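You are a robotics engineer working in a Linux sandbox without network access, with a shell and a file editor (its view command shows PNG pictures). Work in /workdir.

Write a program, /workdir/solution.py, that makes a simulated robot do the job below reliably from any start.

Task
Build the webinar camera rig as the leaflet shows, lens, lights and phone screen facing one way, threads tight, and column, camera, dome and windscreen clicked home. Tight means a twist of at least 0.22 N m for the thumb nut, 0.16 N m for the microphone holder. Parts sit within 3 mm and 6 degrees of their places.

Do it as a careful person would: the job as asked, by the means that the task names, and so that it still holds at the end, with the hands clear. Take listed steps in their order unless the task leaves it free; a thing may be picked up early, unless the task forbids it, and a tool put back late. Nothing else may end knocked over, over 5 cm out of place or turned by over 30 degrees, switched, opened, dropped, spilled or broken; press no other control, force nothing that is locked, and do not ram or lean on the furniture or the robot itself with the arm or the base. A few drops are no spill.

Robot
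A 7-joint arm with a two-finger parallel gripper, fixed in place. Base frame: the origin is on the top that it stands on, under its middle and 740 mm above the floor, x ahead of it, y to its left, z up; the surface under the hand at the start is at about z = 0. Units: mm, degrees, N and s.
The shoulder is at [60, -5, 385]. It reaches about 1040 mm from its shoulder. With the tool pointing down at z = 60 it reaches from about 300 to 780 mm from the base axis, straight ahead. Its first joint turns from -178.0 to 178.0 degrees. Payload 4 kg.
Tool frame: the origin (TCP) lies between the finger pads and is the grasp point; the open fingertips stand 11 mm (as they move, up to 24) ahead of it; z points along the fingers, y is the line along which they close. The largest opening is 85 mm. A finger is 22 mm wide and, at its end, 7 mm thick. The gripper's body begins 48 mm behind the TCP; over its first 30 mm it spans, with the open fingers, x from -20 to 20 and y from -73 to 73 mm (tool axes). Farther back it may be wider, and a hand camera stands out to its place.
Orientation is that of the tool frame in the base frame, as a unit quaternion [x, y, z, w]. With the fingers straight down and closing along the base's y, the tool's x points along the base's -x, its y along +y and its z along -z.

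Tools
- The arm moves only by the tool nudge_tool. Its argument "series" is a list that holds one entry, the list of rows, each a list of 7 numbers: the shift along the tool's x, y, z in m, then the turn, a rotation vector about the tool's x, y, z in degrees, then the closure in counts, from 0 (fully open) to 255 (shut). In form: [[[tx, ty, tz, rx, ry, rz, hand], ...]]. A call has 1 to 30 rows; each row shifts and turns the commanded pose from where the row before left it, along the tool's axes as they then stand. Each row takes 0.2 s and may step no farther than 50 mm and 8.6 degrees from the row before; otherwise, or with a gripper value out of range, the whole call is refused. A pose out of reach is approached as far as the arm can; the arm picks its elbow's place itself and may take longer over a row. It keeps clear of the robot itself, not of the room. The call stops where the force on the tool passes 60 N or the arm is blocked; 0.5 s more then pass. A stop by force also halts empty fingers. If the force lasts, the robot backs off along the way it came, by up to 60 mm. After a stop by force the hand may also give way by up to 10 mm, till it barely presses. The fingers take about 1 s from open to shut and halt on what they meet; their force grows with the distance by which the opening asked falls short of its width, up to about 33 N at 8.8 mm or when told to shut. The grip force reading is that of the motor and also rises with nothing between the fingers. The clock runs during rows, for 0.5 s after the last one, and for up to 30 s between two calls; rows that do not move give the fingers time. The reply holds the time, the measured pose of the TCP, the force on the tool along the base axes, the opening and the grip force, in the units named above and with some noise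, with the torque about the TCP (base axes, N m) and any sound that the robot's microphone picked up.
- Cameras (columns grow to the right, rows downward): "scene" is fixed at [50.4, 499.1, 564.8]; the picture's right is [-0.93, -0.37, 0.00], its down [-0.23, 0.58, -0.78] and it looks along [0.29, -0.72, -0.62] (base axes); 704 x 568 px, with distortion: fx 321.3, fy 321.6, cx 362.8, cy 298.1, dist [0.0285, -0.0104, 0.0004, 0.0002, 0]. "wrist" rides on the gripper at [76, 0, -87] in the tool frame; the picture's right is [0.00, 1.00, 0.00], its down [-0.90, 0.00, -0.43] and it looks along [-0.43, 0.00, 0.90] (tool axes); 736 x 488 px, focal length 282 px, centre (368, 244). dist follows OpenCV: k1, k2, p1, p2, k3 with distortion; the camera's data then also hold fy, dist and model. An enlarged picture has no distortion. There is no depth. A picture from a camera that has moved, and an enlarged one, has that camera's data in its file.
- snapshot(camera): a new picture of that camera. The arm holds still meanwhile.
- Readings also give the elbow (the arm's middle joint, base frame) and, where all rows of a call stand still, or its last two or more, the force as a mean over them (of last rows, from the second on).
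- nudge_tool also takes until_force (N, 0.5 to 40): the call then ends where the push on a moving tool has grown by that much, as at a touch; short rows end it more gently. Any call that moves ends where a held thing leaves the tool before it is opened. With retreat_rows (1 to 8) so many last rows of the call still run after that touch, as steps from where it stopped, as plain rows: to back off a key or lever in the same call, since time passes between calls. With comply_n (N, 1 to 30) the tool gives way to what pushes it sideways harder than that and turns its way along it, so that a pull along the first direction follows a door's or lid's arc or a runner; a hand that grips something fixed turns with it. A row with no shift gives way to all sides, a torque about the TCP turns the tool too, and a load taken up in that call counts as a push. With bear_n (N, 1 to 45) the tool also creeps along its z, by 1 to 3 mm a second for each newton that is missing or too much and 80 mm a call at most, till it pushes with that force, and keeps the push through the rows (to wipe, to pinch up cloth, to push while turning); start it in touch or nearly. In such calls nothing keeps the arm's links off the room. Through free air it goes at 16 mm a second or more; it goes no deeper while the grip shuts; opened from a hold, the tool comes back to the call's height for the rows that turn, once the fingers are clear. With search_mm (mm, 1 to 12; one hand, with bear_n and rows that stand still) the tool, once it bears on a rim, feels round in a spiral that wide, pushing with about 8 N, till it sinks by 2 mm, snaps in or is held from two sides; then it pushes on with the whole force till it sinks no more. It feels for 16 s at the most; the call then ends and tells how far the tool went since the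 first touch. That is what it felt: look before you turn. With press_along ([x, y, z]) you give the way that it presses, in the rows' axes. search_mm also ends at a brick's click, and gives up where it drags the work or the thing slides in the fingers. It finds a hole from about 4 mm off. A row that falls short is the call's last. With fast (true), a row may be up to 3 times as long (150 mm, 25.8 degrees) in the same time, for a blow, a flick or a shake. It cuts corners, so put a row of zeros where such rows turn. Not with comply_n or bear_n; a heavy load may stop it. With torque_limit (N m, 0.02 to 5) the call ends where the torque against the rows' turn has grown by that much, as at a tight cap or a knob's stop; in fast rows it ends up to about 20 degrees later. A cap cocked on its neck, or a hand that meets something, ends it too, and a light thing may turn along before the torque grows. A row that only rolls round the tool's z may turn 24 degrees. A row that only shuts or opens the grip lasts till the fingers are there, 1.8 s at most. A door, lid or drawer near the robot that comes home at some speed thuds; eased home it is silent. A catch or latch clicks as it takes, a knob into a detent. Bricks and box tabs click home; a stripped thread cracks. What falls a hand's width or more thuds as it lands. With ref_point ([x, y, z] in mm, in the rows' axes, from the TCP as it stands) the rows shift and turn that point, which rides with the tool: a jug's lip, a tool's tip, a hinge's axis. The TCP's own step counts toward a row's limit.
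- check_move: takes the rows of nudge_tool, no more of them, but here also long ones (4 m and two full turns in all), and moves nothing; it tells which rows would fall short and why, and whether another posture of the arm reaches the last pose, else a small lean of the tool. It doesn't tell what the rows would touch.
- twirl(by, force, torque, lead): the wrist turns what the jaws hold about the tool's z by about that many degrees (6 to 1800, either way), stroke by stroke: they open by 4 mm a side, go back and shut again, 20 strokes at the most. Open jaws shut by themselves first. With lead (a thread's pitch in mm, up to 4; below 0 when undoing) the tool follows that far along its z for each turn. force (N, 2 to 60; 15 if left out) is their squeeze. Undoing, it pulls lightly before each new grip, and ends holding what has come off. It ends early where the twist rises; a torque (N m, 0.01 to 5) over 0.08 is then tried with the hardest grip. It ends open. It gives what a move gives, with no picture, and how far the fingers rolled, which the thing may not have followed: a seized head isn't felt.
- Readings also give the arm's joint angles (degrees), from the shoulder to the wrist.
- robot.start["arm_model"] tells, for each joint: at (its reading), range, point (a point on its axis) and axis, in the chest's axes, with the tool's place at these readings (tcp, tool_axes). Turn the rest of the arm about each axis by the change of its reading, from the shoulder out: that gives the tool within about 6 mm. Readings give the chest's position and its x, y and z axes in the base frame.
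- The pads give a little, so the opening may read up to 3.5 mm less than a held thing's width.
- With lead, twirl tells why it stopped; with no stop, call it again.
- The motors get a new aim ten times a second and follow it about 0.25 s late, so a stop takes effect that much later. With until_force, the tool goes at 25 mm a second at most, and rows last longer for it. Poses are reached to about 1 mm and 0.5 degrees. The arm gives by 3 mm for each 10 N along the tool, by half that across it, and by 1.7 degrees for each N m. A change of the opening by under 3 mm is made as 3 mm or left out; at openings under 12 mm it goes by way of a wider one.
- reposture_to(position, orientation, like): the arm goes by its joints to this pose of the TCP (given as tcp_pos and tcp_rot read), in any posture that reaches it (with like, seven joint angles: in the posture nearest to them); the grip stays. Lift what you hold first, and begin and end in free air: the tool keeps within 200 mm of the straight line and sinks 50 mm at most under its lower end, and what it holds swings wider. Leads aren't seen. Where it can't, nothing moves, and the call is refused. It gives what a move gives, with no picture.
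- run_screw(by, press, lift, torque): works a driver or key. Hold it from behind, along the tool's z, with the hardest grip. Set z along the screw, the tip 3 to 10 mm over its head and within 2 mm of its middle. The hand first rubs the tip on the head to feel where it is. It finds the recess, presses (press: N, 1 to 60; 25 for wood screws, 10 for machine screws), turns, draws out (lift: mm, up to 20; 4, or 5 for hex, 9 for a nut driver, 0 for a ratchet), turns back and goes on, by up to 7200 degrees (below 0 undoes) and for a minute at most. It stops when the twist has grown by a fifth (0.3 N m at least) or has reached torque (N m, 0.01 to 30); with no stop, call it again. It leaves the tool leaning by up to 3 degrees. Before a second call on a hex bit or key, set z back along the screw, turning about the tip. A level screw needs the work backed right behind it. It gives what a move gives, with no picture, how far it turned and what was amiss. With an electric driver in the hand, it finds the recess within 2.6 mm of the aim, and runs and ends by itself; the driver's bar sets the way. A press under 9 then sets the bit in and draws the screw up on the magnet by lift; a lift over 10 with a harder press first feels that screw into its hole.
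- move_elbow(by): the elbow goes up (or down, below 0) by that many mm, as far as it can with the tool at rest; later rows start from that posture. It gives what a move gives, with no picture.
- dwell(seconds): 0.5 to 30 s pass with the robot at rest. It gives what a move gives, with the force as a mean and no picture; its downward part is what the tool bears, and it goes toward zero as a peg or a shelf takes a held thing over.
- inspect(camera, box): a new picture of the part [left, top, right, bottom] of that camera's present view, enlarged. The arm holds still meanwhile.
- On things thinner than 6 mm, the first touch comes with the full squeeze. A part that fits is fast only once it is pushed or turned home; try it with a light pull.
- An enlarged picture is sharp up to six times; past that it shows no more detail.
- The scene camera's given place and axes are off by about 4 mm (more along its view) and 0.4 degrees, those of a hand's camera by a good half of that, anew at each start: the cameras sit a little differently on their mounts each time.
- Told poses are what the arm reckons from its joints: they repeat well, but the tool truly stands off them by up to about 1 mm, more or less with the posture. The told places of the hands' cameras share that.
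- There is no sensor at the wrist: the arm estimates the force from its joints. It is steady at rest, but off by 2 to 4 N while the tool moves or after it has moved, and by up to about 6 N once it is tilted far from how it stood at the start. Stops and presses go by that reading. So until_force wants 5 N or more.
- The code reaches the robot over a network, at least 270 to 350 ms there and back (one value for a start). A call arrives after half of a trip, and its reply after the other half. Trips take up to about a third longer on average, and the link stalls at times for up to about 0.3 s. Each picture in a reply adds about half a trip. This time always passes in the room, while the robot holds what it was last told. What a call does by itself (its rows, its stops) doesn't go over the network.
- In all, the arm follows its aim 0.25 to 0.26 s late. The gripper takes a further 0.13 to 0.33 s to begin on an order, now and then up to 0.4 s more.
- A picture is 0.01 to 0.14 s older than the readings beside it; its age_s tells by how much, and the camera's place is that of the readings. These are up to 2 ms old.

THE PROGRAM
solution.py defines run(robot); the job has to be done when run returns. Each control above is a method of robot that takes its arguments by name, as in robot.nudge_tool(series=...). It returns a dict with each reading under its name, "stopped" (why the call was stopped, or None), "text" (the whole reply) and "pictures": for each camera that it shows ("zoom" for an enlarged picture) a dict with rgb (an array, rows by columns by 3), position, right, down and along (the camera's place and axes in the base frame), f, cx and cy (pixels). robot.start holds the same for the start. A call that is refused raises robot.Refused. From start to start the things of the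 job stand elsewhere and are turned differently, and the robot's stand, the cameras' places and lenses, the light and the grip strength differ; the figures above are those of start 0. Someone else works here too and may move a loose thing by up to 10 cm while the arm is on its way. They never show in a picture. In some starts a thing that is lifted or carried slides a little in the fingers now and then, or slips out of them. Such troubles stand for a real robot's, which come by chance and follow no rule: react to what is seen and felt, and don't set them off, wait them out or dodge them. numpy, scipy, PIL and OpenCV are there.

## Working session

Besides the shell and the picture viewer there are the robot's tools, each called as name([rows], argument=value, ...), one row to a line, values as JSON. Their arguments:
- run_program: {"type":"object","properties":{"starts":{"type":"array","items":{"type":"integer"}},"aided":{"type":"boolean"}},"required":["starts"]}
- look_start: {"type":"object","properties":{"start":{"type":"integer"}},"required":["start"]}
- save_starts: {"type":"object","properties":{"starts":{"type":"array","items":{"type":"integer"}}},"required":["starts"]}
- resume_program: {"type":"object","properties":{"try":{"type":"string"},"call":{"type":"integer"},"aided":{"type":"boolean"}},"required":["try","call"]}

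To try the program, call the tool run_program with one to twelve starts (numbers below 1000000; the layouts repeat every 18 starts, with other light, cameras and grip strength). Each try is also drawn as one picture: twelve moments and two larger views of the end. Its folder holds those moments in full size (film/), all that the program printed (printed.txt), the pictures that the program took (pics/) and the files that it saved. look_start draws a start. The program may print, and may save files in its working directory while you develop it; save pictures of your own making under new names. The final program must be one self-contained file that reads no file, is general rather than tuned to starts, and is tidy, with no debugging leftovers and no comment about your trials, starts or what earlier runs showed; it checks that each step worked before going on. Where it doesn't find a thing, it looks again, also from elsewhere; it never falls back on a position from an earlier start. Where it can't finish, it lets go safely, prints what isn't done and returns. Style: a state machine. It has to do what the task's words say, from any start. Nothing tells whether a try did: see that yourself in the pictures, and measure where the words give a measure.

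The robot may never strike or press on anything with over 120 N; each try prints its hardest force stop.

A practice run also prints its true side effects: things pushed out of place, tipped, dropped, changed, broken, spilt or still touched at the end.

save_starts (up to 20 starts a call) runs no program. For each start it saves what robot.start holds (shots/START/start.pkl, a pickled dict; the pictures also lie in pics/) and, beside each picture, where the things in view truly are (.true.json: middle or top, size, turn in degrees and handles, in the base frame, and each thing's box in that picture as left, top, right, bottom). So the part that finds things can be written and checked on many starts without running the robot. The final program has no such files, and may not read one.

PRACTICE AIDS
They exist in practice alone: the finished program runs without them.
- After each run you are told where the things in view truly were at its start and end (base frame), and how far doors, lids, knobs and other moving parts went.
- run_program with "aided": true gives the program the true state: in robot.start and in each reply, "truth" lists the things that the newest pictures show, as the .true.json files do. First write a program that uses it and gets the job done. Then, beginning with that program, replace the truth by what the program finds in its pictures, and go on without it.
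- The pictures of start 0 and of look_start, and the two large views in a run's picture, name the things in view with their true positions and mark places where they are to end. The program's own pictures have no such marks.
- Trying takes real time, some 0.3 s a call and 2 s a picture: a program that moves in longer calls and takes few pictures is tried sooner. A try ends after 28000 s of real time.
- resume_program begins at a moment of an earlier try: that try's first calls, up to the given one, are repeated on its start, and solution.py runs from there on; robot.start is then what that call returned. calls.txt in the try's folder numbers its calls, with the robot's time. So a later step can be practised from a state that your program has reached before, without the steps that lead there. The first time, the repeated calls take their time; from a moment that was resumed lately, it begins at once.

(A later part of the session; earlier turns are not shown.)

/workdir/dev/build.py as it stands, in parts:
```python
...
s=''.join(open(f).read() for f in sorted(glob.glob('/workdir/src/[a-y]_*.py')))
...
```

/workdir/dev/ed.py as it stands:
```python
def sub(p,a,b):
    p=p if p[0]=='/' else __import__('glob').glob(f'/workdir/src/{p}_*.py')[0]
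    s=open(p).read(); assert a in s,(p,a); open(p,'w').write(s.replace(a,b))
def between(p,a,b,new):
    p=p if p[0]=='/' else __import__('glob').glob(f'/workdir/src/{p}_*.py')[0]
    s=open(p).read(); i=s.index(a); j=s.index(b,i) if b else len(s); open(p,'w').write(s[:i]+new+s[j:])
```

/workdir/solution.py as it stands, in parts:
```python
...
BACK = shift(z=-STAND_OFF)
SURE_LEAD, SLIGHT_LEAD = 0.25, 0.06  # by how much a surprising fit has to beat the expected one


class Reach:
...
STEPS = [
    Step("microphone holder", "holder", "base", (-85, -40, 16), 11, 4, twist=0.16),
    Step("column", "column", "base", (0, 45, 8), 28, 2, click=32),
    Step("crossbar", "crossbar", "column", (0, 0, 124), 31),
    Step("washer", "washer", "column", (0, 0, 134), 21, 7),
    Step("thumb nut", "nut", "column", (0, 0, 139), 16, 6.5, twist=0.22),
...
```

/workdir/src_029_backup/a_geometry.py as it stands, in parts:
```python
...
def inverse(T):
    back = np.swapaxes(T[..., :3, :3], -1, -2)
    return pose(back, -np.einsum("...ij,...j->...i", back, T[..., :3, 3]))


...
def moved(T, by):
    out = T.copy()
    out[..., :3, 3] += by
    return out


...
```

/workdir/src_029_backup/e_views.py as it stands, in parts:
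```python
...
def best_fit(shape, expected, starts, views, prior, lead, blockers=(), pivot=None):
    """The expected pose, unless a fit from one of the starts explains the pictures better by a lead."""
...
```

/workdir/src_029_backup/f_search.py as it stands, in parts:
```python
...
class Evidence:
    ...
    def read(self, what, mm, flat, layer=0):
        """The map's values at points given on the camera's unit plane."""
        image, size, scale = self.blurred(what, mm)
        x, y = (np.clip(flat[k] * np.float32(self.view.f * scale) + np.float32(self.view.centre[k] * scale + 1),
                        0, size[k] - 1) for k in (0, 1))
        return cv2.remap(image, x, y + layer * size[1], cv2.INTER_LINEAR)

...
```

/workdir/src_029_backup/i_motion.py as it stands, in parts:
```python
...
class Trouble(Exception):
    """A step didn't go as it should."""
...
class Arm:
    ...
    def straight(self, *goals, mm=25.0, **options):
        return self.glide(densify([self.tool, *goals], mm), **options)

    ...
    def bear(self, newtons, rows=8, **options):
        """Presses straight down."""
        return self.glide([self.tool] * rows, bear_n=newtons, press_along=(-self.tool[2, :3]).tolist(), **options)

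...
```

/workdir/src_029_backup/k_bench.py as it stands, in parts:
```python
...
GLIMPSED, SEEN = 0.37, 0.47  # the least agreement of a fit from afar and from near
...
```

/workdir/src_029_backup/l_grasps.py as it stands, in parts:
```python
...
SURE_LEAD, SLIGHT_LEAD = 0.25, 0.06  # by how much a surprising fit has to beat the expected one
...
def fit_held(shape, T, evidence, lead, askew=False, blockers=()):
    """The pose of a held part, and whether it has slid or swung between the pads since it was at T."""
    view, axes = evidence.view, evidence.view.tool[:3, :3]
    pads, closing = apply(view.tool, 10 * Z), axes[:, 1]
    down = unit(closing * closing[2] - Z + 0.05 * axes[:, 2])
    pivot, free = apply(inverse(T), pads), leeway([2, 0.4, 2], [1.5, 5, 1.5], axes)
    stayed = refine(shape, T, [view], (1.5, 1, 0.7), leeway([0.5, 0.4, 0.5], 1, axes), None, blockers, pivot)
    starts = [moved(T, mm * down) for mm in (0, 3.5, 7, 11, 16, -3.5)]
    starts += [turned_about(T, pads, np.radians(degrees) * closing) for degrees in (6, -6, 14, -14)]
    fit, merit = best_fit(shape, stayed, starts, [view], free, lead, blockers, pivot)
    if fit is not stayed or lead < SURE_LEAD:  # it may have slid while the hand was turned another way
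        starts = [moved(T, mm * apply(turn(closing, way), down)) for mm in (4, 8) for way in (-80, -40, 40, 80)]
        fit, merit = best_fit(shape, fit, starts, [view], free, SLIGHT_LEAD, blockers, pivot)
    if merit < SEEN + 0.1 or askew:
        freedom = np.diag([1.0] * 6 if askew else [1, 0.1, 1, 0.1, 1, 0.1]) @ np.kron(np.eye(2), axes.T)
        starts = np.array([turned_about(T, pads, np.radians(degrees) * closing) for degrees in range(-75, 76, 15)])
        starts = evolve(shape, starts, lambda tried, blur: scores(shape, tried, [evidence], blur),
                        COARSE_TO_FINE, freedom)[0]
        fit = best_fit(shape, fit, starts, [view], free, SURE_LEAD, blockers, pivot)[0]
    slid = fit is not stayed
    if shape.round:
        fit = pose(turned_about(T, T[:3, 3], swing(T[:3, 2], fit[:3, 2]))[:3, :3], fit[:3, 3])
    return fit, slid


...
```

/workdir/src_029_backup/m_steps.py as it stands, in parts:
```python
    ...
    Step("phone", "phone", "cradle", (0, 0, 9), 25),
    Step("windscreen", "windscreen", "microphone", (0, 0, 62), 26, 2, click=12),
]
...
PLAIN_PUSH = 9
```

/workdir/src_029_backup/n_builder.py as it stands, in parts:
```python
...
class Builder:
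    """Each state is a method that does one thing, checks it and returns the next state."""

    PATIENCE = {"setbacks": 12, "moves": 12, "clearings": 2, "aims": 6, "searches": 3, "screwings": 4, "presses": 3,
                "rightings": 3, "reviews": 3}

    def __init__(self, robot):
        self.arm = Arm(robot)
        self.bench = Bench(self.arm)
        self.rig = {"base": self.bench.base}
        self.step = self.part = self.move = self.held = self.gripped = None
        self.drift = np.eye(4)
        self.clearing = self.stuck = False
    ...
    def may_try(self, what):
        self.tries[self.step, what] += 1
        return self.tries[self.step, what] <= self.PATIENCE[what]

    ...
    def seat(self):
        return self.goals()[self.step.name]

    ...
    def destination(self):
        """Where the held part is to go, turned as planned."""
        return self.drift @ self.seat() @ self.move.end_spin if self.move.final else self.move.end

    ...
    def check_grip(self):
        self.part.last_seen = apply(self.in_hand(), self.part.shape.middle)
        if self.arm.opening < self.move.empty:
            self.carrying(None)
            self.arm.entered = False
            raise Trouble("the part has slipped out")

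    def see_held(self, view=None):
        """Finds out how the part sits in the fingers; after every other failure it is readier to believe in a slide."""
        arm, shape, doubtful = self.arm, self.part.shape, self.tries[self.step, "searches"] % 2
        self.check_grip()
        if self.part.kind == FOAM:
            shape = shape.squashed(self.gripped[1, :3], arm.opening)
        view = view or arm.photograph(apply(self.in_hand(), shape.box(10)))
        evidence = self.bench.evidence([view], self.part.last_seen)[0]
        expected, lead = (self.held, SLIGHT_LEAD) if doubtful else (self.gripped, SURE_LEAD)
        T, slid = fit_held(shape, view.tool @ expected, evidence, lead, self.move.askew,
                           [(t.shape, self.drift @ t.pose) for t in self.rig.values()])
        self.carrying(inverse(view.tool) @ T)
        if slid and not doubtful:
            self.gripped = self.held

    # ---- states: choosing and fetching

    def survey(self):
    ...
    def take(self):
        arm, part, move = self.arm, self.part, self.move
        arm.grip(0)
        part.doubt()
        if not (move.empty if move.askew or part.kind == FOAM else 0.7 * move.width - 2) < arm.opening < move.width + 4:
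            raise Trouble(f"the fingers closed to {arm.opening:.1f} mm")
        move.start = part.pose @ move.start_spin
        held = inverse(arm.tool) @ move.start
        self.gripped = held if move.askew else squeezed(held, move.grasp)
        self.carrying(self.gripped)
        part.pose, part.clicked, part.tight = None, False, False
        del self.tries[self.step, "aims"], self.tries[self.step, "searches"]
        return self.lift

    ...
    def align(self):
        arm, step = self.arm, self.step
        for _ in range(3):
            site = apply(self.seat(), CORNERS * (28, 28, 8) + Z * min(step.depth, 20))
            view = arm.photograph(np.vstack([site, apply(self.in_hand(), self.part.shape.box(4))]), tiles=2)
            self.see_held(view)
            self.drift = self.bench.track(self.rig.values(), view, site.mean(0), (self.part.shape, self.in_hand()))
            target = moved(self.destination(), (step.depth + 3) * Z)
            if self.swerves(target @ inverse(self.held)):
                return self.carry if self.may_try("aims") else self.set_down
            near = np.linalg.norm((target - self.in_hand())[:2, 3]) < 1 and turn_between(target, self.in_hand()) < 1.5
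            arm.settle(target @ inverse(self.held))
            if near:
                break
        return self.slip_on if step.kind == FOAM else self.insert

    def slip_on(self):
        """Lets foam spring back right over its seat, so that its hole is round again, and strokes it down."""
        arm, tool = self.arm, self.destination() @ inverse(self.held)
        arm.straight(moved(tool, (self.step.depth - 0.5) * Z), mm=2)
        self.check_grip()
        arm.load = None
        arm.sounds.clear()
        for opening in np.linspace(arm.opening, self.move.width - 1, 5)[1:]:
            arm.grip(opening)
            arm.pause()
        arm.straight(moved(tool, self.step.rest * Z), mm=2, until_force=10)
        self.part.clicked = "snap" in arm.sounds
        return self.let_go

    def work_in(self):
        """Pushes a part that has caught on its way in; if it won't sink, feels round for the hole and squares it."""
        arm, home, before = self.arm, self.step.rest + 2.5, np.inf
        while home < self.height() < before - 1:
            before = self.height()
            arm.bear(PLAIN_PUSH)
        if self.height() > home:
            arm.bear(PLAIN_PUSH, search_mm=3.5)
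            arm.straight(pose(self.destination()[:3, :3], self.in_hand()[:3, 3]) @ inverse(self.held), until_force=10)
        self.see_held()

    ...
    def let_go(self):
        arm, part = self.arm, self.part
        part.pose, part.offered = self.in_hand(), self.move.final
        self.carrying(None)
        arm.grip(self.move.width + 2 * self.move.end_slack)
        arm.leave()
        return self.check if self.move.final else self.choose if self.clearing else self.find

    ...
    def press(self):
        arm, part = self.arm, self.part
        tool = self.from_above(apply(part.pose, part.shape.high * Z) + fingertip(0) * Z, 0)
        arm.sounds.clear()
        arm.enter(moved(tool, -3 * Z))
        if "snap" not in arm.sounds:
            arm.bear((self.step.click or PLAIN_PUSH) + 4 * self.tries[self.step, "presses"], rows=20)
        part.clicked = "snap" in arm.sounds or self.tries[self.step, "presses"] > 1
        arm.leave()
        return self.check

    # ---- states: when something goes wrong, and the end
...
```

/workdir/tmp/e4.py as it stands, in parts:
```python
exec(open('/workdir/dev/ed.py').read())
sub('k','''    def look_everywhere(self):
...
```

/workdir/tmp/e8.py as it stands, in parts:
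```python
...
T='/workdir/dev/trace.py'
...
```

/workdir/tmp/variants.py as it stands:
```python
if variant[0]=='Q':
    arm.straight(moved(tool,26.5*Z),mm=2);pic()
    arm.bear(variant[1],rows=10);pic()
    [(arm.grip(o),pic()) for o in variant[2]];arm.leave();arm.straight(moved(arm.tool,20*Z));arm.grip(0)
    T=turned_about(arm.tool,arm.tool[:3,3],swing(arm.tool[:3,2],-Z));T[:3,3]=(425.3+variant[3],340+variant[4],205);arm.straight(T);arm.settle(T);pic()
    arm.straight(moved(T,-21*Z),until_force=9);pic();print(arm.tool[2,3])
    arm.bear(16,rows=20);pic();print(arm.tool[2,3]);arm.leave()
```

View /workdir/tmp/a.jpg

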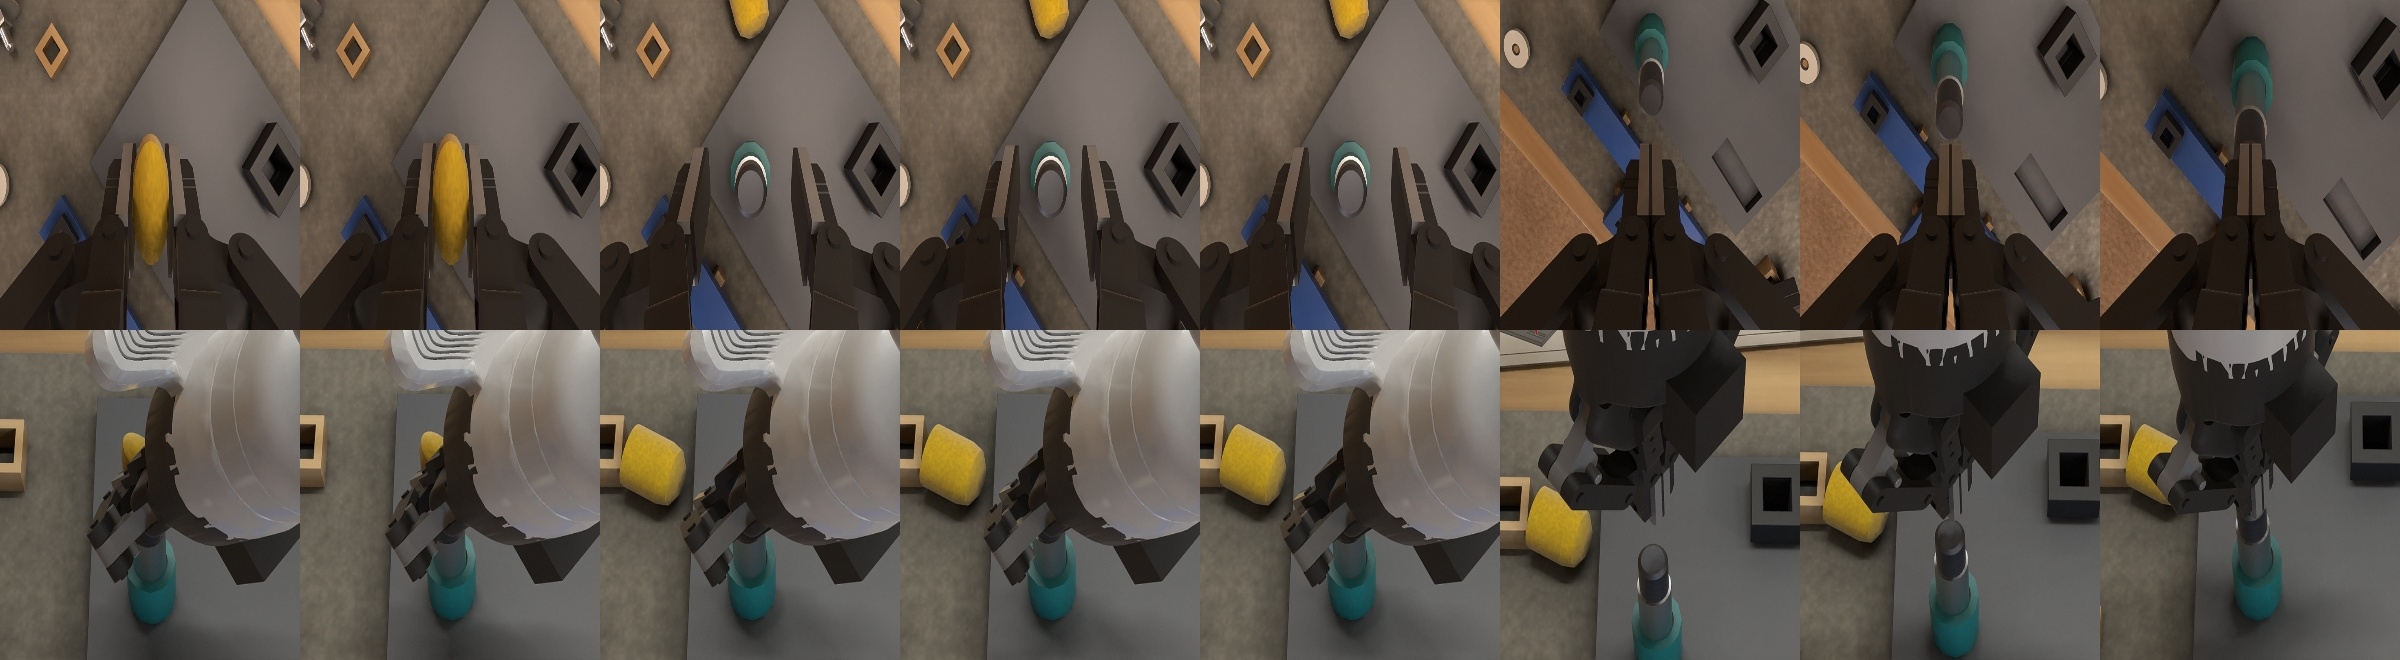

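```bash
cd /workdir && sed -i 's/    arm.straight(moved(tool,26.5\*Z),mm=2);pic()/    arm.straight(moved(tool,20*Z),mm=2,until_force=5);pic()/; s/arm.bear(variant\[1\],rows=10)/arm.ease_off()/' tmp/variants.py; Q='["Q",8,[46],0,0]'; echo "[24,[$Q,-2,1,0,0],[$Q,-3,-1.5,0,0],[$Q,3,1,0,0]]" > tmp/exp.json; ls runs/0*/foam.txt | wc -l
```

```text
24
```

resume_program(try="024_start50", call=122)

```text
start 50: the program ran to its end; ended at 338 s after 17 calls; force stops 0; side effects: none; picture: runs/054_start50/film.png
truly, at the start (base frame, mm): crossbar middle [340.0, 457.0, 29.0], turned 180.0 degrees; thick washer middle [530.0, 460.0, 19.0], turned 180.0 degrees; video light middle [103.0, 391.0, 33.0], turned 155.0 degrees; diffuser middle [130.0, 465.0, 41.0], turned 180.0 degrees; video light middle [-27.0, 318.0, 20.0], turned 34.0 degrees; diffuser middle [20.0, 465.0, 41.0], turned 180.0 degrees; pencil microphone middle [683.0, 235.0, 52.0], turned -18.0 degrees; phone cradle middle [130.0, 260.0, 25.0], turned 180.0 degrees; pink phone middle [20.0, 260.0, 75.0], turned 180.0 degrees; square column middle [649.0, 376.0, 23.0], turned -8.0 degrees; thumb nut middle [587.0, 264.0, 17.0], turned 149.0 degrees; small camera middle [688.0, 492.0, 36.0], turned 103.0 degrees; signal dome middle [745.0, 427.0, 17.0], turned -149.0 degrees; microphone holder middle [600.0, 189.0, 28.0], turned 16.0 degrees; foam windscreen middle [768.0, 262.0, 24.0], turned -21.0 degrees; rig base middle [340.0, 300.0, 26.0], turned 180.0 degrees
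truly, at the end (base frame, mm): crossbar middle [340.0, 457.0, 29.0], turned 180.0 degrees; thick washer middle [530.0, 460.0, 19.0], turned 180.0 degrees; video light middle [103.0, 392.0, 33.0], turned 155.0 degrees; diffuser middle [130.0, 465.0, 41.0], turned 180.0 degrees; video light middle [-27.0, 318.0, 20.0], turned 34.0 degrees; diffuser middle [20.0, 465.0, 41.0], turned 180.0 degrees; pencil microphone middle [425.0, 339.0, 84.0], turned -160.0 degrees; phone cradle middle [130.0, 260.0, 25.0], turned 180.0 degrees; pink phone middle [20.0, 260.0, 75.0], turned 180.0 degrees; square column middle [649.0, 376.0, 23.0], turned -8.0 degrees; thumb nut middle [587.0, 264.0, 17.0], turned 149.0 degrees; small camera middle [688.0, 492.0, 36.0], turned 103.0 degrees; signal dome middle [745.0, 427.0, 17.0], turned -149.0 degrees; microphone holder middle [425.0, 340.0, 44.0], turned 152.0 degrees; foam windscreen middle [504.0, 248.0, 26.0], turned 0.0 degrees; rig base middle [340.0, 300.0, 26.0], turned -180.0 degrees
[['Q', 8, [46], 0, 0], -2, 1, 0, 0]
183.8
152.4
(26.1, 17.2, 33.8, [-1.5, -0.5, 1.2], ' the tool got') (26.1, 17.2, 33.8, [-1.5, -0.5, 1.2], ' the tool got') (26.0, 45.6, 0.1, [-1.4, -0.4, 0.5], '') (76.9, 0.0, 24.2, [-0.3, -0.1, 0.7], '') (55.9, 0.0, 24.3, [-0.6, -0.3, 1.1], '') (24.5, 0.0, 24.2, [-0.6, -0.1, 16.0], '') set()
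```

resume_program(try="024_start50", call=122)

```text
start 50: the program ran to its end; ended at 336 s after 15 calls; force stops 0; side effects: none; picture: runs/055_start50/film.png
truly, at the start (base frame, mm): crossbar middle [340.0, 457.0, 29.0], turned 180.0 degrees; thick washer middle [530.0, 460.0, 19.0], turned 180.0 degrees; video light middle [103.0, 391.0, 33.0], turned 155.0 degrees; diffuser middle [130.0, 465.0, 41.0], turned 180.0 degrees; video light middle [-27.0, 318.0, 20.0], turned 34.0 degrees; diffuser middle [20.0, 465.0, 41.0], turned 180.0 degrees; pencil microphone middle [683.0, 235.0, 52.0], turned -18.0 degrees; phone cradle middle [130.0, 260.0, 25.0], turned 180.0 degrees; pink phone middle [20.0, 260.0, 75.0], turned 180.0 degrees; square column middle [649.0, 376.0, 23.0], turned -8.0 degrees; thumb nut middle [587.0, 264.0, 17.0], turned 149.0 degrees; small camera middle [688.0, 492.0, 36.0], turned 103.0 degrees; signal dome middle [745.0, 427.0, 17.0], turned -149.0 degrees; microphone holder middle [600.0, 189.0, 28.0], turned 16.0 degrees; foam windscreen middle [768.0, 262.0, 24.0], turned -21.0 degrees; rig base middle [340.0, 300.0, 26.0], turned 180.0 degrees
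truly, at the end (base frame, mm): crossbar middle [340.0, 457.0, 29.0], turned 180.0 degrees; thick washer middle [530.0, 460.0, 19.0], turned 180.0 degrees; video light middle [103.0, 392.0, 33.0], turned 155.0 degrees; diffuser middle [130.0, 465.0, 41.0], turned 180.0 degrees; video light middle [-27.0, 318.0, 20.0], turned 34.0 degrees; diffuser middle [20.0, 465.0, 41.0], turned 180.0 degrees; pencil microphone middle [425.0, 339.0, 84.0], turned -160.0 degrees; phone cradle middle [130.0, 260.0, 25.0], turned 180.0 degrees; pink phone middle [20.0, 260.0, 75.0], turned 180.0 degrees; square column middle [649.0, 376.0, 23.0], turned -8.0 degrees; thumb nut middle [587.0, 264.0, 17.0], turned 149.0 degrees; small camera middle [688.0, 492.0, 36.0], turned 103.0 degrees; signal dome middle [745.0, 427.0, 17.0], turned -149.0 degrees; microphone holder middle [425.0, 340.0, 44.0], turned 152.0 degrees; foam windscreen middle [523.0, 328.0, 26.0], turned 63.0 degrees; rig base middle [340.0, 300.0, 26.0], turned -180.0 degrees
[['Q', 8, [46], 0, 0], -3, -1.5, 0, 0]
184.2
152.4
(25.7, 17.2, 34.0, [-1.5, -1.6, 1.1], ' the tool got') (25.7, 17.2, 34.0, [-1.5, -1.6, 1.1], ' the tool got') (25.7, 45.6, 0.2, [-1.3, -1.5, 0.6], '') (77.0, 0.0, 24.7, [0.0, 0.4, -1.0], '') (56.3, 0.0, 25.1, [-0.7, 1.6, 1.0], '') (24.5, 0.0, 24.5, [-1.8, -1.3, 16.1], '') set()
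```

resume_program(try="024_start50", call=122)

```text
start 50: the program ran to its end; ended at 338 s after 17 calls; force stops 0; side effects: none; picture: runs/056_start50/film.png
truly, at the start (base frame, mm): crossbar middle [340.0, 457.0, 29.0], turned 180.0 degrees; thick washer middle [530.0, 460.0, 19.0], turned 180.0 degrees; video light middle [103.0, 391.0, 33.0], turned 155.0 degrees; diffuser middle [130.0, 465.0, 41.0], turned 180.0 degrees; video light middle [-27.0, 318.0, 20.0], turned 34.0 degrees; diffuser middle [20.0, 465.0, 41.0], turned 180.0 degrees; pencil microphone middle [683.0, 235.0, 52.0], turned -18.0 degrees; phone cradle middle [130.0, 260.0, 25.0], turned 180.0 degrees; pink phone middle [20.0, 260.0, 75.0], turned 180.0 degrees; square column middle [649.0, 376.0, 23.0], turned -8.0 degrees; thumb nut middle [587.0, 264.0, 17.0], turned 149.0 degrees; small camera middle [688.0, 492.0, 36.0], turned 103.0 degrees; signal dome middle [745.0, 427.0, 17.0], turned -149.0 degrees; microphone holder middle [600.0, 189.0, 28.0], turned 16.0 degrees; foam windscreen middle [768.0, 262.0, 24.0], turned -21.0 degrees; rig base middle [340.0, 300.0, 26.0], turned 180.0 degrees
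truly, at the end (base frame, mm): crossbar middle [340.0, 457.0, 29.0], turned 180.0 degrees; thick washer middle [530.0, 460.0, 19.0], turned 180.0 degrees; video light middle [103.0, 392.0, 33.0], turned 155.0 degrees; diffuser middle [130.0, 465.0, 41.0], turned 180.0 degrees; video light middle [-27.0, 318.0, 20.0], turned 34.0 degrees; diffuser middle [20.0, 465.0, 41.0], turned 180.0 degrees; pencil microphone middle [425.0, 339.0, 84.0], turned -160.0 degrees; phone cradle middle [130.0, 260.0, 25.0], turned 180.0 degrees; pink phone middle [20.0, 260.0, 75.0], turned 180.0 degrees; square column middle [649.0, 376.0, 23.0], turned -8.0 degrees; thumb nut middle [587.0, 264.0, 17.0], turned 149.0 degrees; small camera middle [688.0, 492.0, 36.0], turned 103.0 degrees; signal dome middle [745.0, 427.0, 17.0], turned -149.0 degrees; microphone holder middle [425.0, 340.0, 44.0], turned 152.0 degrees; foam windscreen middle [340.0, 391.0, 37.0], turned -76.0 degrees; rig base middle [340.0, 300.0, 26.0], turned -180.0 degrees
[['Q', 8, [46], 0, 0], 3, 1, 0, 0]
183.7
152.5
(25.8, 17.2, 34.2, [-1.7, 0.0, 0.8], ' the tool got') (25.8, 17.2, 34.2, [-1.7, 0.0, 0.8], ' the tool got') (25.7, 46.0, 0.1, [-1.7, 0.1, 0.0], '') (76.5, 0.0, 27.3, [-0.6, -0.4, 0.8], '') (55.8, 0.0, 27.3, [-0.8, -0.5, 0.9], '') (24.6, 0.0, 27.1, [-1.0, -1.3, 15.3], '') set()
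```

```bash
cd /workdir && for r in runs/02[5679]_*; do echo "$r"; sed -n '/== windscreen/,/== end/p' $r/o.txt | grep -E "plan|held|seat |!!" | grep -v aligned | sed -E 's/\[ +/[/g; s/ +/ /g; s/ cpu.*//; s/ slack [0-9.]+//; s/ w 36.0//; s/ op [0-9.]+//' | cut -c1-62 | tr '\n' '|' | cut -c1-1100; echo; done
```

```text
runs/025_start54
 plan final 1.57 tilt 15>15 at [-1.7 0. 29.1]| held 0.65 158| held 0.64 159| seat True 0.66 [-0.4 0.6 0.9][-0. 0.1 1.1] [160, 161]| seat True 0.78 [-0.4 0.5 -0.1][1. 0.8 -3.4] [162, 163]|

runs/025_start55

runs/025_start56
 plan rest 2.45 tilt 34>30 at [15.7 0. 11. ] [77.8 -117.5 26.3| held 0.51 163| held 0.54 164| plan final 2.95 tilt 58>30 at [-7.5 0. 21.9]| held 0.65 [1.1 -0.3 0.9][-0.7 0.4 0.4] 168| held 0.65 169| #755 nudge_[] t=1704 h=24.8 F=[0.4, -2.2, 1.4] row 4: the hel| seat True 0.85 [-0.5 0.8 1.7][0.3 -0.1 -0.8] [170, 171]| seat True 0.90 [-0.2 0.4 0.3][0.5 0.1 -1. ] [172, 173]|

runs/025_start57
 plan final 1.31 tilt 0>0 at [0. 0. 25.9]| held 0.64 119| held 0.65 120| held 0.65 121| seat False 0.18 [0.4 0.5 2.8][-0.2 0.1 -0. ] [122, 123, 124]|!! windscreen: the part isn't on its seat|!! windscreen: the part isn't to be seen| plan final 6.29 tilt 29>60 at [-15.4 0. 16.8]| held 0.56 [-0.4 0.5 -0.5][-0.1 -0.3 0.1] 128| held 0.80 [-0.2 -0.3 -0. ][0.2 1.2 -0.3] 129| seat True 0.83 [-0.3 -0.2 1.7][0.3 -0.2 0.9] [130, 131]| seat True 0.91 [-0.2 0. 0.3][0.2 -0.1 0.4] [132, 133]|

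runs/025_start58
 plan final 2.19 tilt 30>30 at [-5.7 0. 28.9]| held 0.71 138| held 0.73 139| held 0.73 140| seat True 0.86 [0.1 -0.2 1.1][-0.3 -0.2 0.6] [141, 142]| seat True 0.86 [0.3 -0.1 0.1][-0.5 0. -0.3] [143, 144]|

runs/025_start59
 plan final 1.70 tilt 14>15 at [-4.5 0. 30.8]| held 0.59 132| held 0.62 133| seat True 0.86 [0. 0.2 1.2][0.5 -0.1 2.1] [134, 135]| seat True 0.90 [-0.4 -1.1 0.4][0.1 -0.1 -0.9] [136, 137]|

runs/026_start60
 plan final 1.57 tilt 15>15 at [-1.7 0. 29.1]| held 0.62 124| held 0.68 125| held 0.68 126| seat True 0.86 [-0.3 -0.1 0.6][0.1 0.1 -0.6] [127, 128]| seat True 0.92 [1. 0.5 -0. ][0.1 -0.3 1.2] [129, 130]|

runs/026_start61
 plan final 1.57 tilt 15>15 at [-1.7 0. 29.1]| held 0.65 [-0.6 0.1 -0.5][-0. -0.1 0. ] 120| held 0.69 121| held 0.68 122| held 0.68 123| seat True 0.80 [0.7 0.7 1.5][-0. 0.3 -2. ] [124, 125]| seat True 0.92 [1.1 0.8 0.1][-0. 0.2 0.8] [126, 127]|

runs/026_start62
 plan final 1.60 tilt 11>15 at [-4.5 0. 30.8]| held 0.72 125| held 0.70 126| held 0.69 127| seat True 0.85 [-0. -0.2 1.6][0.3 -0.1 2.5] [128, 129]| seat True 0.91 [0.4 0.6 -0.1][0.3 -0.1 -1.5] [130, 131]|

runs/026_start63
 plan final 6.26 tilt 30>30 at [-12.7 0. 30.8]| held 0.75 [0.8 -0.1 0.3][0.3 1.2 0.2] 117| held 0.73 118| held 0.73 119| seat True 0.84 [0. -0.7 0.2][-0.9 0.3 0.7] [120, 121]| seat True 0.93 [0.1 -0.1 0.6][-0.1 0. 2.9] [122, 123]|

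runs/026_start64
 plan rest 3.56 tilt 32>33 at [17.1 0. 13.3] [85.8 -109.5 26.9| held 0.74 130| held 0.74 131| plan final 6.87 tilt 57>30 at [14.2 0. 18. ]| held 0.19 135| held 0.17 136| held 0.27 [-0.6 -0.3 -0.2][0.9 0.9 -0.5] 137| seat True 0.83 [0.1 -0.2 0.9][0.3 -0.2 0. ] [138, 139]| seat True 0.93 [0.8 0.6 0.9][0.2 -0.2 1.9] [140, 141]|

runs/026_start73
 plan final 1.49 tilt 0>0 at [-1.9 0. 25.9]| held 0.55 141| held 0.58 142| held 0.58 143| seat True 0.87 [0.1 0.1 1. ][-0.1 0.1 0.1] [144, 145]|

runs/027_start65
 plan rest 2.83 tilt 33>30 at [15.7 0. 11. ] [85.8 -117.5 26.6| held 0.37 [-0.8 -0.1 -0.3][-0.5 -1.8 0.9] 134| held 0.34 135| plan final 3.07 tilt 57>30 at [-7.5 0. 21.9]| held 0.63 139| held 0.68 140| held 0.65 141| seat True 0.91 [-0.2 0.7 1.9][0. 0. -1.] [142, 143]| seat True 0.93 [0.9 0.2 0.3][0. -0.1 0.3] [144, 145]|

runs/027_start66

runs/027_start67
 plan final 5.83 tilt 17>30 at [12.7 0. 30.8]| held 0.61 [0.1 0.1 0.4][-0.4 -1.6 -0.2] 116| held 0.50 117| seat True 0.49 [0.4 0.4 16.1][4.3 -0.5 1.1] [118, 119, 120]| seat True 0.76 [-0.3 -0.3 0.5][-0.2 0.3 1.4] [121, 122]|

runs/027_start68
 plan final 1.95 tilt 14>30 at [2.1 0. 28. ]| held 0.47 [-0.7 0.1 -0.6][0.8 -1. -0.5] 124| held 0.47 125| seat True 0.85 [-0.2 -0. 1. ][-0. -0.1 1.5] [126, 127]| seat True 0.92 [0.4 -0.3 0.7][-0.1 -0.1 0.4] [128, 129]|

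runs/027_start69
 plan haul 7.23 tilt 52>47 w 42.0 at [14.4 0.8 10.9] [121.9 -1|!! windscreen: no clear way to the part| plan haul 7.23 tilt 52>47 w 42.0 at [14.4 0.8 10.9] [121.9 -1| held 0.37 120| held 0.35 121| plan final 6.19 tilt 60>30 at [12.3 0. 25.1]|!! windscreen: the hand met something on its way in| plan final 6.71 tilt 60>30 at [-13.3 0. 21.6]|!! windscreen: the hand met something on its way in| plan rest 3.42 tilt 46>45 at [-14.3 0. 28.3] [104. -120. 7.5]| held 0.66 131| held 0.61 132| plan final 1.32 tilt 0>0 at [0. 0. 25.9]| held 0.67 136| held 0.64 137| #644 nudge_[] t=1561 h=25.4 F=[0.2, 1.7, 0.8] row 2: the held| seat True 0.51 [-0.2 -0.4 22.9][-5.3 3.8 -3. ] [138, 139]|!! windscreen: the part sits 2.0 mm aside, 22.9 mm high and 6.| plan final 1.19 tilt 6>0 at [0. 0. 22.1]| held SLID 0.66 [0.3 0.1 5.4][0.1 -5.3 0. ] 141| held 0.65 142| held 0.69 143| held SLID 0.32 [1.6 0.1 -1.4][0.3 -22.5 0. ] 144|!! windscreen: the arm fell short on its way (None)| held 0.42 145|!! windscreen: the arm fell short on its way (stopped in row 1| held 0.36 146|!! windscreen: the arm fell short on its w

runs/027_start70
 plan final 1.57 tilt 15>15 at [1.7 0. 29.1]| held 0.63 135| held 0.64 136| held 0.65 137| seat True 0.92 [0.6 0.6 2.1][-0.1 -0.1 -1. ] [138, 139]| seat True 0.86 [0.5 1.4 0.7][0.4 0.2 -2.6] [140, 141]|

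runs/029_start71
 plan final 1.53 tilt 0>0 at [-1.9 0. 27.8]| held 0.71 125| held 0.69 126| seat True 0.85 [-0.5 0.2 1.7][-0.1 0.3 0.4] [127, 128]| seat True 0.90 [0.1 0.1 0.5][-0.2 0.2 -2. ] [129, 130]|

runs/029_start72
 plan final 1.57 tilt 15>15 at [-1.7 0. 29.1]| held 0.71 [-0.8 -0. -0.6][-0.1 -0.2 0. ] 131| held 0.74 132| seat True 0.87 [-0.2 -0.5 1.4][0.2 -0.2 0.7] [133, 134]| seat True 0.88 [0.3 -0.4 0.5][-0. -0.2 1.3] [135, 136]|

runs/029_start74
 plan rest 2.44 tilt 34>30 at [15.7 0. 11. ] [-93.8 -130.5 26.| held 0.72 128| held 0.72 129| plan final 3.31 tilt 46>45 at [-12.4 0. 26.4]| held 0.70 133| held 0.77 134| seat True 0.88 [0.1 0.2 0.4][0.2 -0. 0.7] [135, 136]| seat True 0.91 [-0.1 -0.4 -0.3][0.1 -0.1 -1.1] [137, 138]|

runs/029_start76
 plan final 2.19 tilt 30>30 at [-5.7 0. 28.9]| held 0.73 118| held 0.77 119| held 0.77 120| held 0.76 121| seat True 0.90 [-0.1 0. 0.7][0.3 -0.2 0.2] [122, 123]| seat True 0.92 [0.1 0.5 -0.1][0.1 -0.2 1.8] [124, 125]|

runs/029_start84
 plan final 1.40 tilt 1>0 at [0. 0. 27.8]| held 0.66 [-0.6 -0. -0.6][-0.1 0.2 -0. ] 125| held 0.71 126| held 0.70 127| #603 nudge_[] t=1363 h=26.1 F=[-0.4, 1.5, 2.6] row 4: the hel| seat True 0.91 [0.2 0.3 1.5][0. 0.3 -0.5] [128, 129]| seat True 0.89 [0.1 -0.4 0.3][-0.2 0.4 0.4] [130, 131]|

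runs/029_start87
 plan rest 9.58 tilt 50>47 at [17. 0. 16.] [85.8 -109.5 26.1]| held 0.63 148|!! windscreen: no clear way with the part| held 0.63 149| held 0.70 150| plan rest 4.34 tilt 43>45 at [-14.3 0. 28.3] [104. -120. 8.2]| held 0.64 [0.7 -0.3 0.5][-0.4 0.6 0.4] 154| held 0.67 155| plan final 1.44 tilt 0>0 at [0. 0. 27.8]| held 0.58 159| held SLID 0.64 [0. 0.3 -5.2][0.3 0.2 0. ] 160| held 0.64 161| seat False 0.14 [1.2 -1.2 3. ][-0.2 -0.1 0.1] [162, 163, 164]|!! windscreen: the part isn't on its seat|!! windscreen: the part isn't to be seen|!! windscreen: the part isn't to be seen| plan rest 1.45 tilt 3>0 at [-12.6 0. 18.3] [85.8 -109.5 26.1]| held 0.67 [-1.2 -0. -0.8][-0. -1. -0.3] 168| held 0.72 169| plan final 7.21 tilt 59>30 at [14.2 0. 18. ]| held 0.50 173| held SLID 0.63 [-0.7 0.3 -1.6][-0.3 1.3 0.2] 174| held 0.64 175| held 0.64 176| seat False 0.20 [-1. -4.4 -5.5][0.1 0.2 0. ] [177, 178, 179]|!! windscreen: the part isn't on its seat|!! windscreen: the part isn't to be seen| plan haul 21.46 tilt 54>29 w 45.2 at [20.7 -3.1 8.6] [84.4 -1| held SLID 0.17 [-8.7 -10.2 -2.3][25.5 -8.1 -53.3] 
```

```bash
cd /workdir && grep -n "SEEN" src/*.py | head -20; sed -n '/^def best_fit/,/^def [a-z_]*(/p' src/e_views.py | head -30; cat > tmp/p1.py <<'E'
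exec(open('/workdir/dev/ed.py').read())
between('n','    def slip_on(self):','    def work_in(self):','''    def slip_on(self):
        """Stands squeezed foam on its seat and lets go at once, so that its hole springs round and it drops on."""
        arm = self.arm
        arm.straight(moved(self.destination() @ inverse(self.held), (self.step.depth - 8) * Z), mm=2, until_force=5)
        arm.bear(PLAIN_PUSH)
        self.check_grip()
        self.let_go()
        return self.press

''')
sub('m','(0, 0, 62), 26, 2, click=12)','(0, 0, 62), 26, 2, click=16)')
sub('n','''        del self.tries[self.step, "aims"], self.tries[self.step, "searches"]
''','''        for what in ("aims", "searches", "presses"):
            del self.tries[self.step, what]
''')
sub('l','''    """The pose of a held part, and whether it has slid or swung between the pads since it was at T."""''','''    """The pose of a held part, whether it has slid or swung since it was at T, and how well it is seen."""''')
sub('l','''        fit = best_fit(shape, fit, starts, [view], free, SURE_LEAD, blockers, pivot)[0]
''','''        fit, merit = best_fit(shape, fit, starts, [view], free, SURE_LEAD, blockers, pivot)
''')
sub('l','    return fit, slid\n','    return fit, slid, merit\n')
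sub('n','''        T, slid = fit_held(shape, view.tool @ expected, evidence, lead, self.move.askew,
                           [(t.shape, self.drift @ t.pose) for t in self.rig.values()])''','''        T, slid, merit = fit_held(shape, view.tool @ expected, evidence, lead, self.move.askew,
                                  [(t.shape, self.drift @ t.pose) for t in self.rig.values()])''')
sub('n','''            self.gripped = self.held

''','''            self.gripped = self.held
        return merit

''')
sub('n','''            self.see_held(view)
            self.drift''','''            if self.see_held(view) < GLIMPSED and self.may_try("doubts"):
                raise Trouble("it isn't clear how the part sits in the fingers")
            self.drift''')
sub('n','''"rightings": 3, "reviews": 3}''','''"doubts": 2, "rightings": 3, "reviews": 3}''')
E
python3 tmp/p1.py; cat tmp/r.sh; sed -n '/def place_of\|def placings/,/^    def [a-z]/p' src/l_grasps.py | head -40
```

```text
src/k_bench.py:10:UNSEEN = [(Shape(Box(940, 440, (0, 100), "any"), gap=30, skin_gap=30), np.eye(4)),
src/k_bench.py:17:GLIMPSED, SEEN = 0.37, 0.47  # the least agreement of a fit from afar and from near
src/k_bench.py:108:        arm, unseen = self.arm, Room(self.board, [(shape, self.board @ T) for shape, T in UNSEEN])
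src/k_bench.py:197:                    sure = merit > SEEN + 0.08 and right_way_round(thing.kind, T, evidence, others)[1]
src/k_bench.py:200:            if merit > SEEN:
src/k_bench.py:235:            if merit > SEEN:
src/l_grasps.py:155:    if merit < SEEN + 0.1 or askew:
def best_fit(shape, expected, starts, views, prior, lead, blockers=(), pivot=None):
    """The expected pose, unless a fit from one of the starts explains the pictures better by a lead."""
    reaches = (5, 2.5, 1.5, 1) if shape.radius > 60 else (3.5, 2.5, 1.5, 1)
    fits = [expected] + [refine(shape, T, views, reaches, prior, None, blockers, pivot, 150) for T in starts]
    merits, lengths = accounts(shape, fits, views, blockers)
    gains = (merits[1:] - merits[0]) / (lengths[0] + 10)
    before, rivals = agreement(shape, expected, views, blockers), []
    for k in np.argsort(-gains)[:4]:
        rival = refine(shape, fits[k + 1], views, (1, 0.7), prior, None, blockers, pivot)
        rivals.append((gains[k], rival, agreement(shape, rival, views, blockers)))
    gain, rival, after = max(rivals, key=lambda r: r[0] + 2 * r[2])
    return (rival, after) if gain + min(after - before, 0) * 4 > lead else (expected, before)


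class Group:
    """The edges that several things have near a point, to be fitted as one shape in the base frame."""

    def __init__(self, things, middle, radius):
        self.things, self.middle, self.radius = things, middle, radius
        self.edge = np.vstack([apply(T, shape.edge) for shape, T in things])
        self.tangent = np.vstack([shape.tangent @ T[:3, :3].T for shape, T in things])
        self.starts = np.cumsum([0] + [len(shape.edge) for shape, _ in things])
        self.near = np.linalg.norm(self.edge - middle, axis=1) < radius

    def edges_seen(self, eye):
        eyes = [apply(inverse(T), eye) for _, T in self.things]
        index = np.concatenate([shape.edges_seen(e) + k for (shape, _), e, k in zip(self.things, eyes, self.starts)])
        index = index[self.near[index]]
        for (shape, T), local in zip(self.things, eyes):
            index = index[~shape.hides(apply(inverse(T), self.edge[index]), local, -0.4)]
#!/bin/bash
cd /workdir
(OMP_NUM_THREADS=1 timeout 550 python3 tmp/r1.py 0 "$@" > tmp/o0 2>&1 &  OMP_NUM_THREADS=1 timeout 550 python3 tmp/r1.py 1 "$@" >tmp/o1 2>&1; wait); sed -n 2p tmp/o0; sed -n 2p tmp/o1; cat tmp/o0 tmp/o1 | tr ' ' '\n' | grep "0(" | tr '\n' ' '; echo
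    def placings(self, held, poses, slack, extra=0.0):
        """Those of the poses at which the hand has room with the part as it is held, the handiest first."""
        arm, room, tools = self.arm, self.room(), poses @ inverse(held)
        width = round(2 * self.part.shape.high[0] if self.part.kind == FOAM else arm.opening)
        boxes = hand_boxes(width, min(width + 2 * slack, FULL_OPENING), sweep=STAND_OFF)
        drops = np.maximum(1 - room.hand_gaps(tools, boxes), 0)
        postures, costs = arm.kin.postures(moved(tools, drops[:, None] * Z))
        costs = np.min(costs + np.abs(postures - arm.q).max(2) / 150, 1) + np.square(angle(tools[:, :3, 2], -Z) / 55)
        costs += drops / 2 + extra
        for k in np.argsort(costs)[:min(np.isfinite(costs).sum(), 60)]:
            if room.hand_gap(moved(tools[k], drops[k] * Z), boxes, 3) > 0.5:
                yield moved(poses[k], drops[k] * Z)

    def set_downs(self, held, slack):
```

```bash
cd /workdir && cat > tmp/p2.py <<'E'
exec(open('/workdir/dev/ed.py').read())
sub('n','< GLIMPSED and self.may_try("doubts")','< UNCLEAR and self.may_try("doubts")')
sub('l','''has to beat the expected one
''','''has to beat the expected one
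UNCLEAR = 0.25  # a fit that agrees less than this with its picture tells nothing
''')
sub('n','''self.tries[self.step, "presses"] > 1
''','''self.tries[self.step, "presses"] > 1
        sunk = np.clip(tool[2, 3] - arm.tool[2, 3], 0, (part.pose - self.seat())[2, 3])
        part.pose = moved(part.pose, -sunk * Z)
''')
E
python3 tmp/p2.py; cat dev/build.py; sed -n '/    def press/,/^$/p' src/n_builder.py; cat > dev/t_foam.py <<'E'

STEPS[:]=[s for s in STEPS if s.kind in('holder','microphone','windscreen')]
Builder.bystanders=lambda s:[]
_again=[0]
def review(s):
    if _again[0]>=2 or 'windscreen' not in s.rig: return s.finish
    _again[0]+=1
    return s.finish
Builder.review=review
E
python3 dev/build.py dev/trace.py dev/t_foam.py; tail -12 solution.py
```

```text
import glob,sys
s=''.join(open(f).read() for f in sorted(glob.glob('/workdir/src/[a-y]_*.py')))
for f in sys.argv[1:]: s+=open(f).read()
open('/workdir/solution.py','w').write(s); compile(s,'s','exec'); print(s.count('\n'),'lines')
    def press(self):
        arm, part = self.arm, self.part
        tool = self.from_above(apply(part.pose, part.shape.high * Z) + fingertip(0) * Z, 0)
        arm.sounds.clear()
        arm.enter(moved(tool, -3 * Z))
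        if "snap" not in arm.sounds:
            arm.bear((self.step.click or PLAIN_PUSH) + 4 * self.tries[self.step, "presses"], rows=20)
        part.clicked = "snap" in arm.sounds or self.tries[self.step, "presses"] > 1
        sunk = np.clip(tool[2, 3] - arm.tool[2, 3], 0, (part.pose - self.seat())[2, 3])
        part.pose = moved(part.pose, -sunk * Z)
        arm.leave()
        return self.check

3072 lines
    try: s.run(state)
    except Exception:
        import traceback;P(traceback.format_exc());_print('CRASH')

STEPS[:]=[s for s in STEPS if s.kind in('holder','microphone','windscreen')]
Builder.bystanders=lambda s:[]
_again=[0]
def review(s):
    if _again[0]>=2 or 'windscreen' not in s.rig: return s.finish
    _again[0]+=1
    return s.finish
Builder.review=review
```

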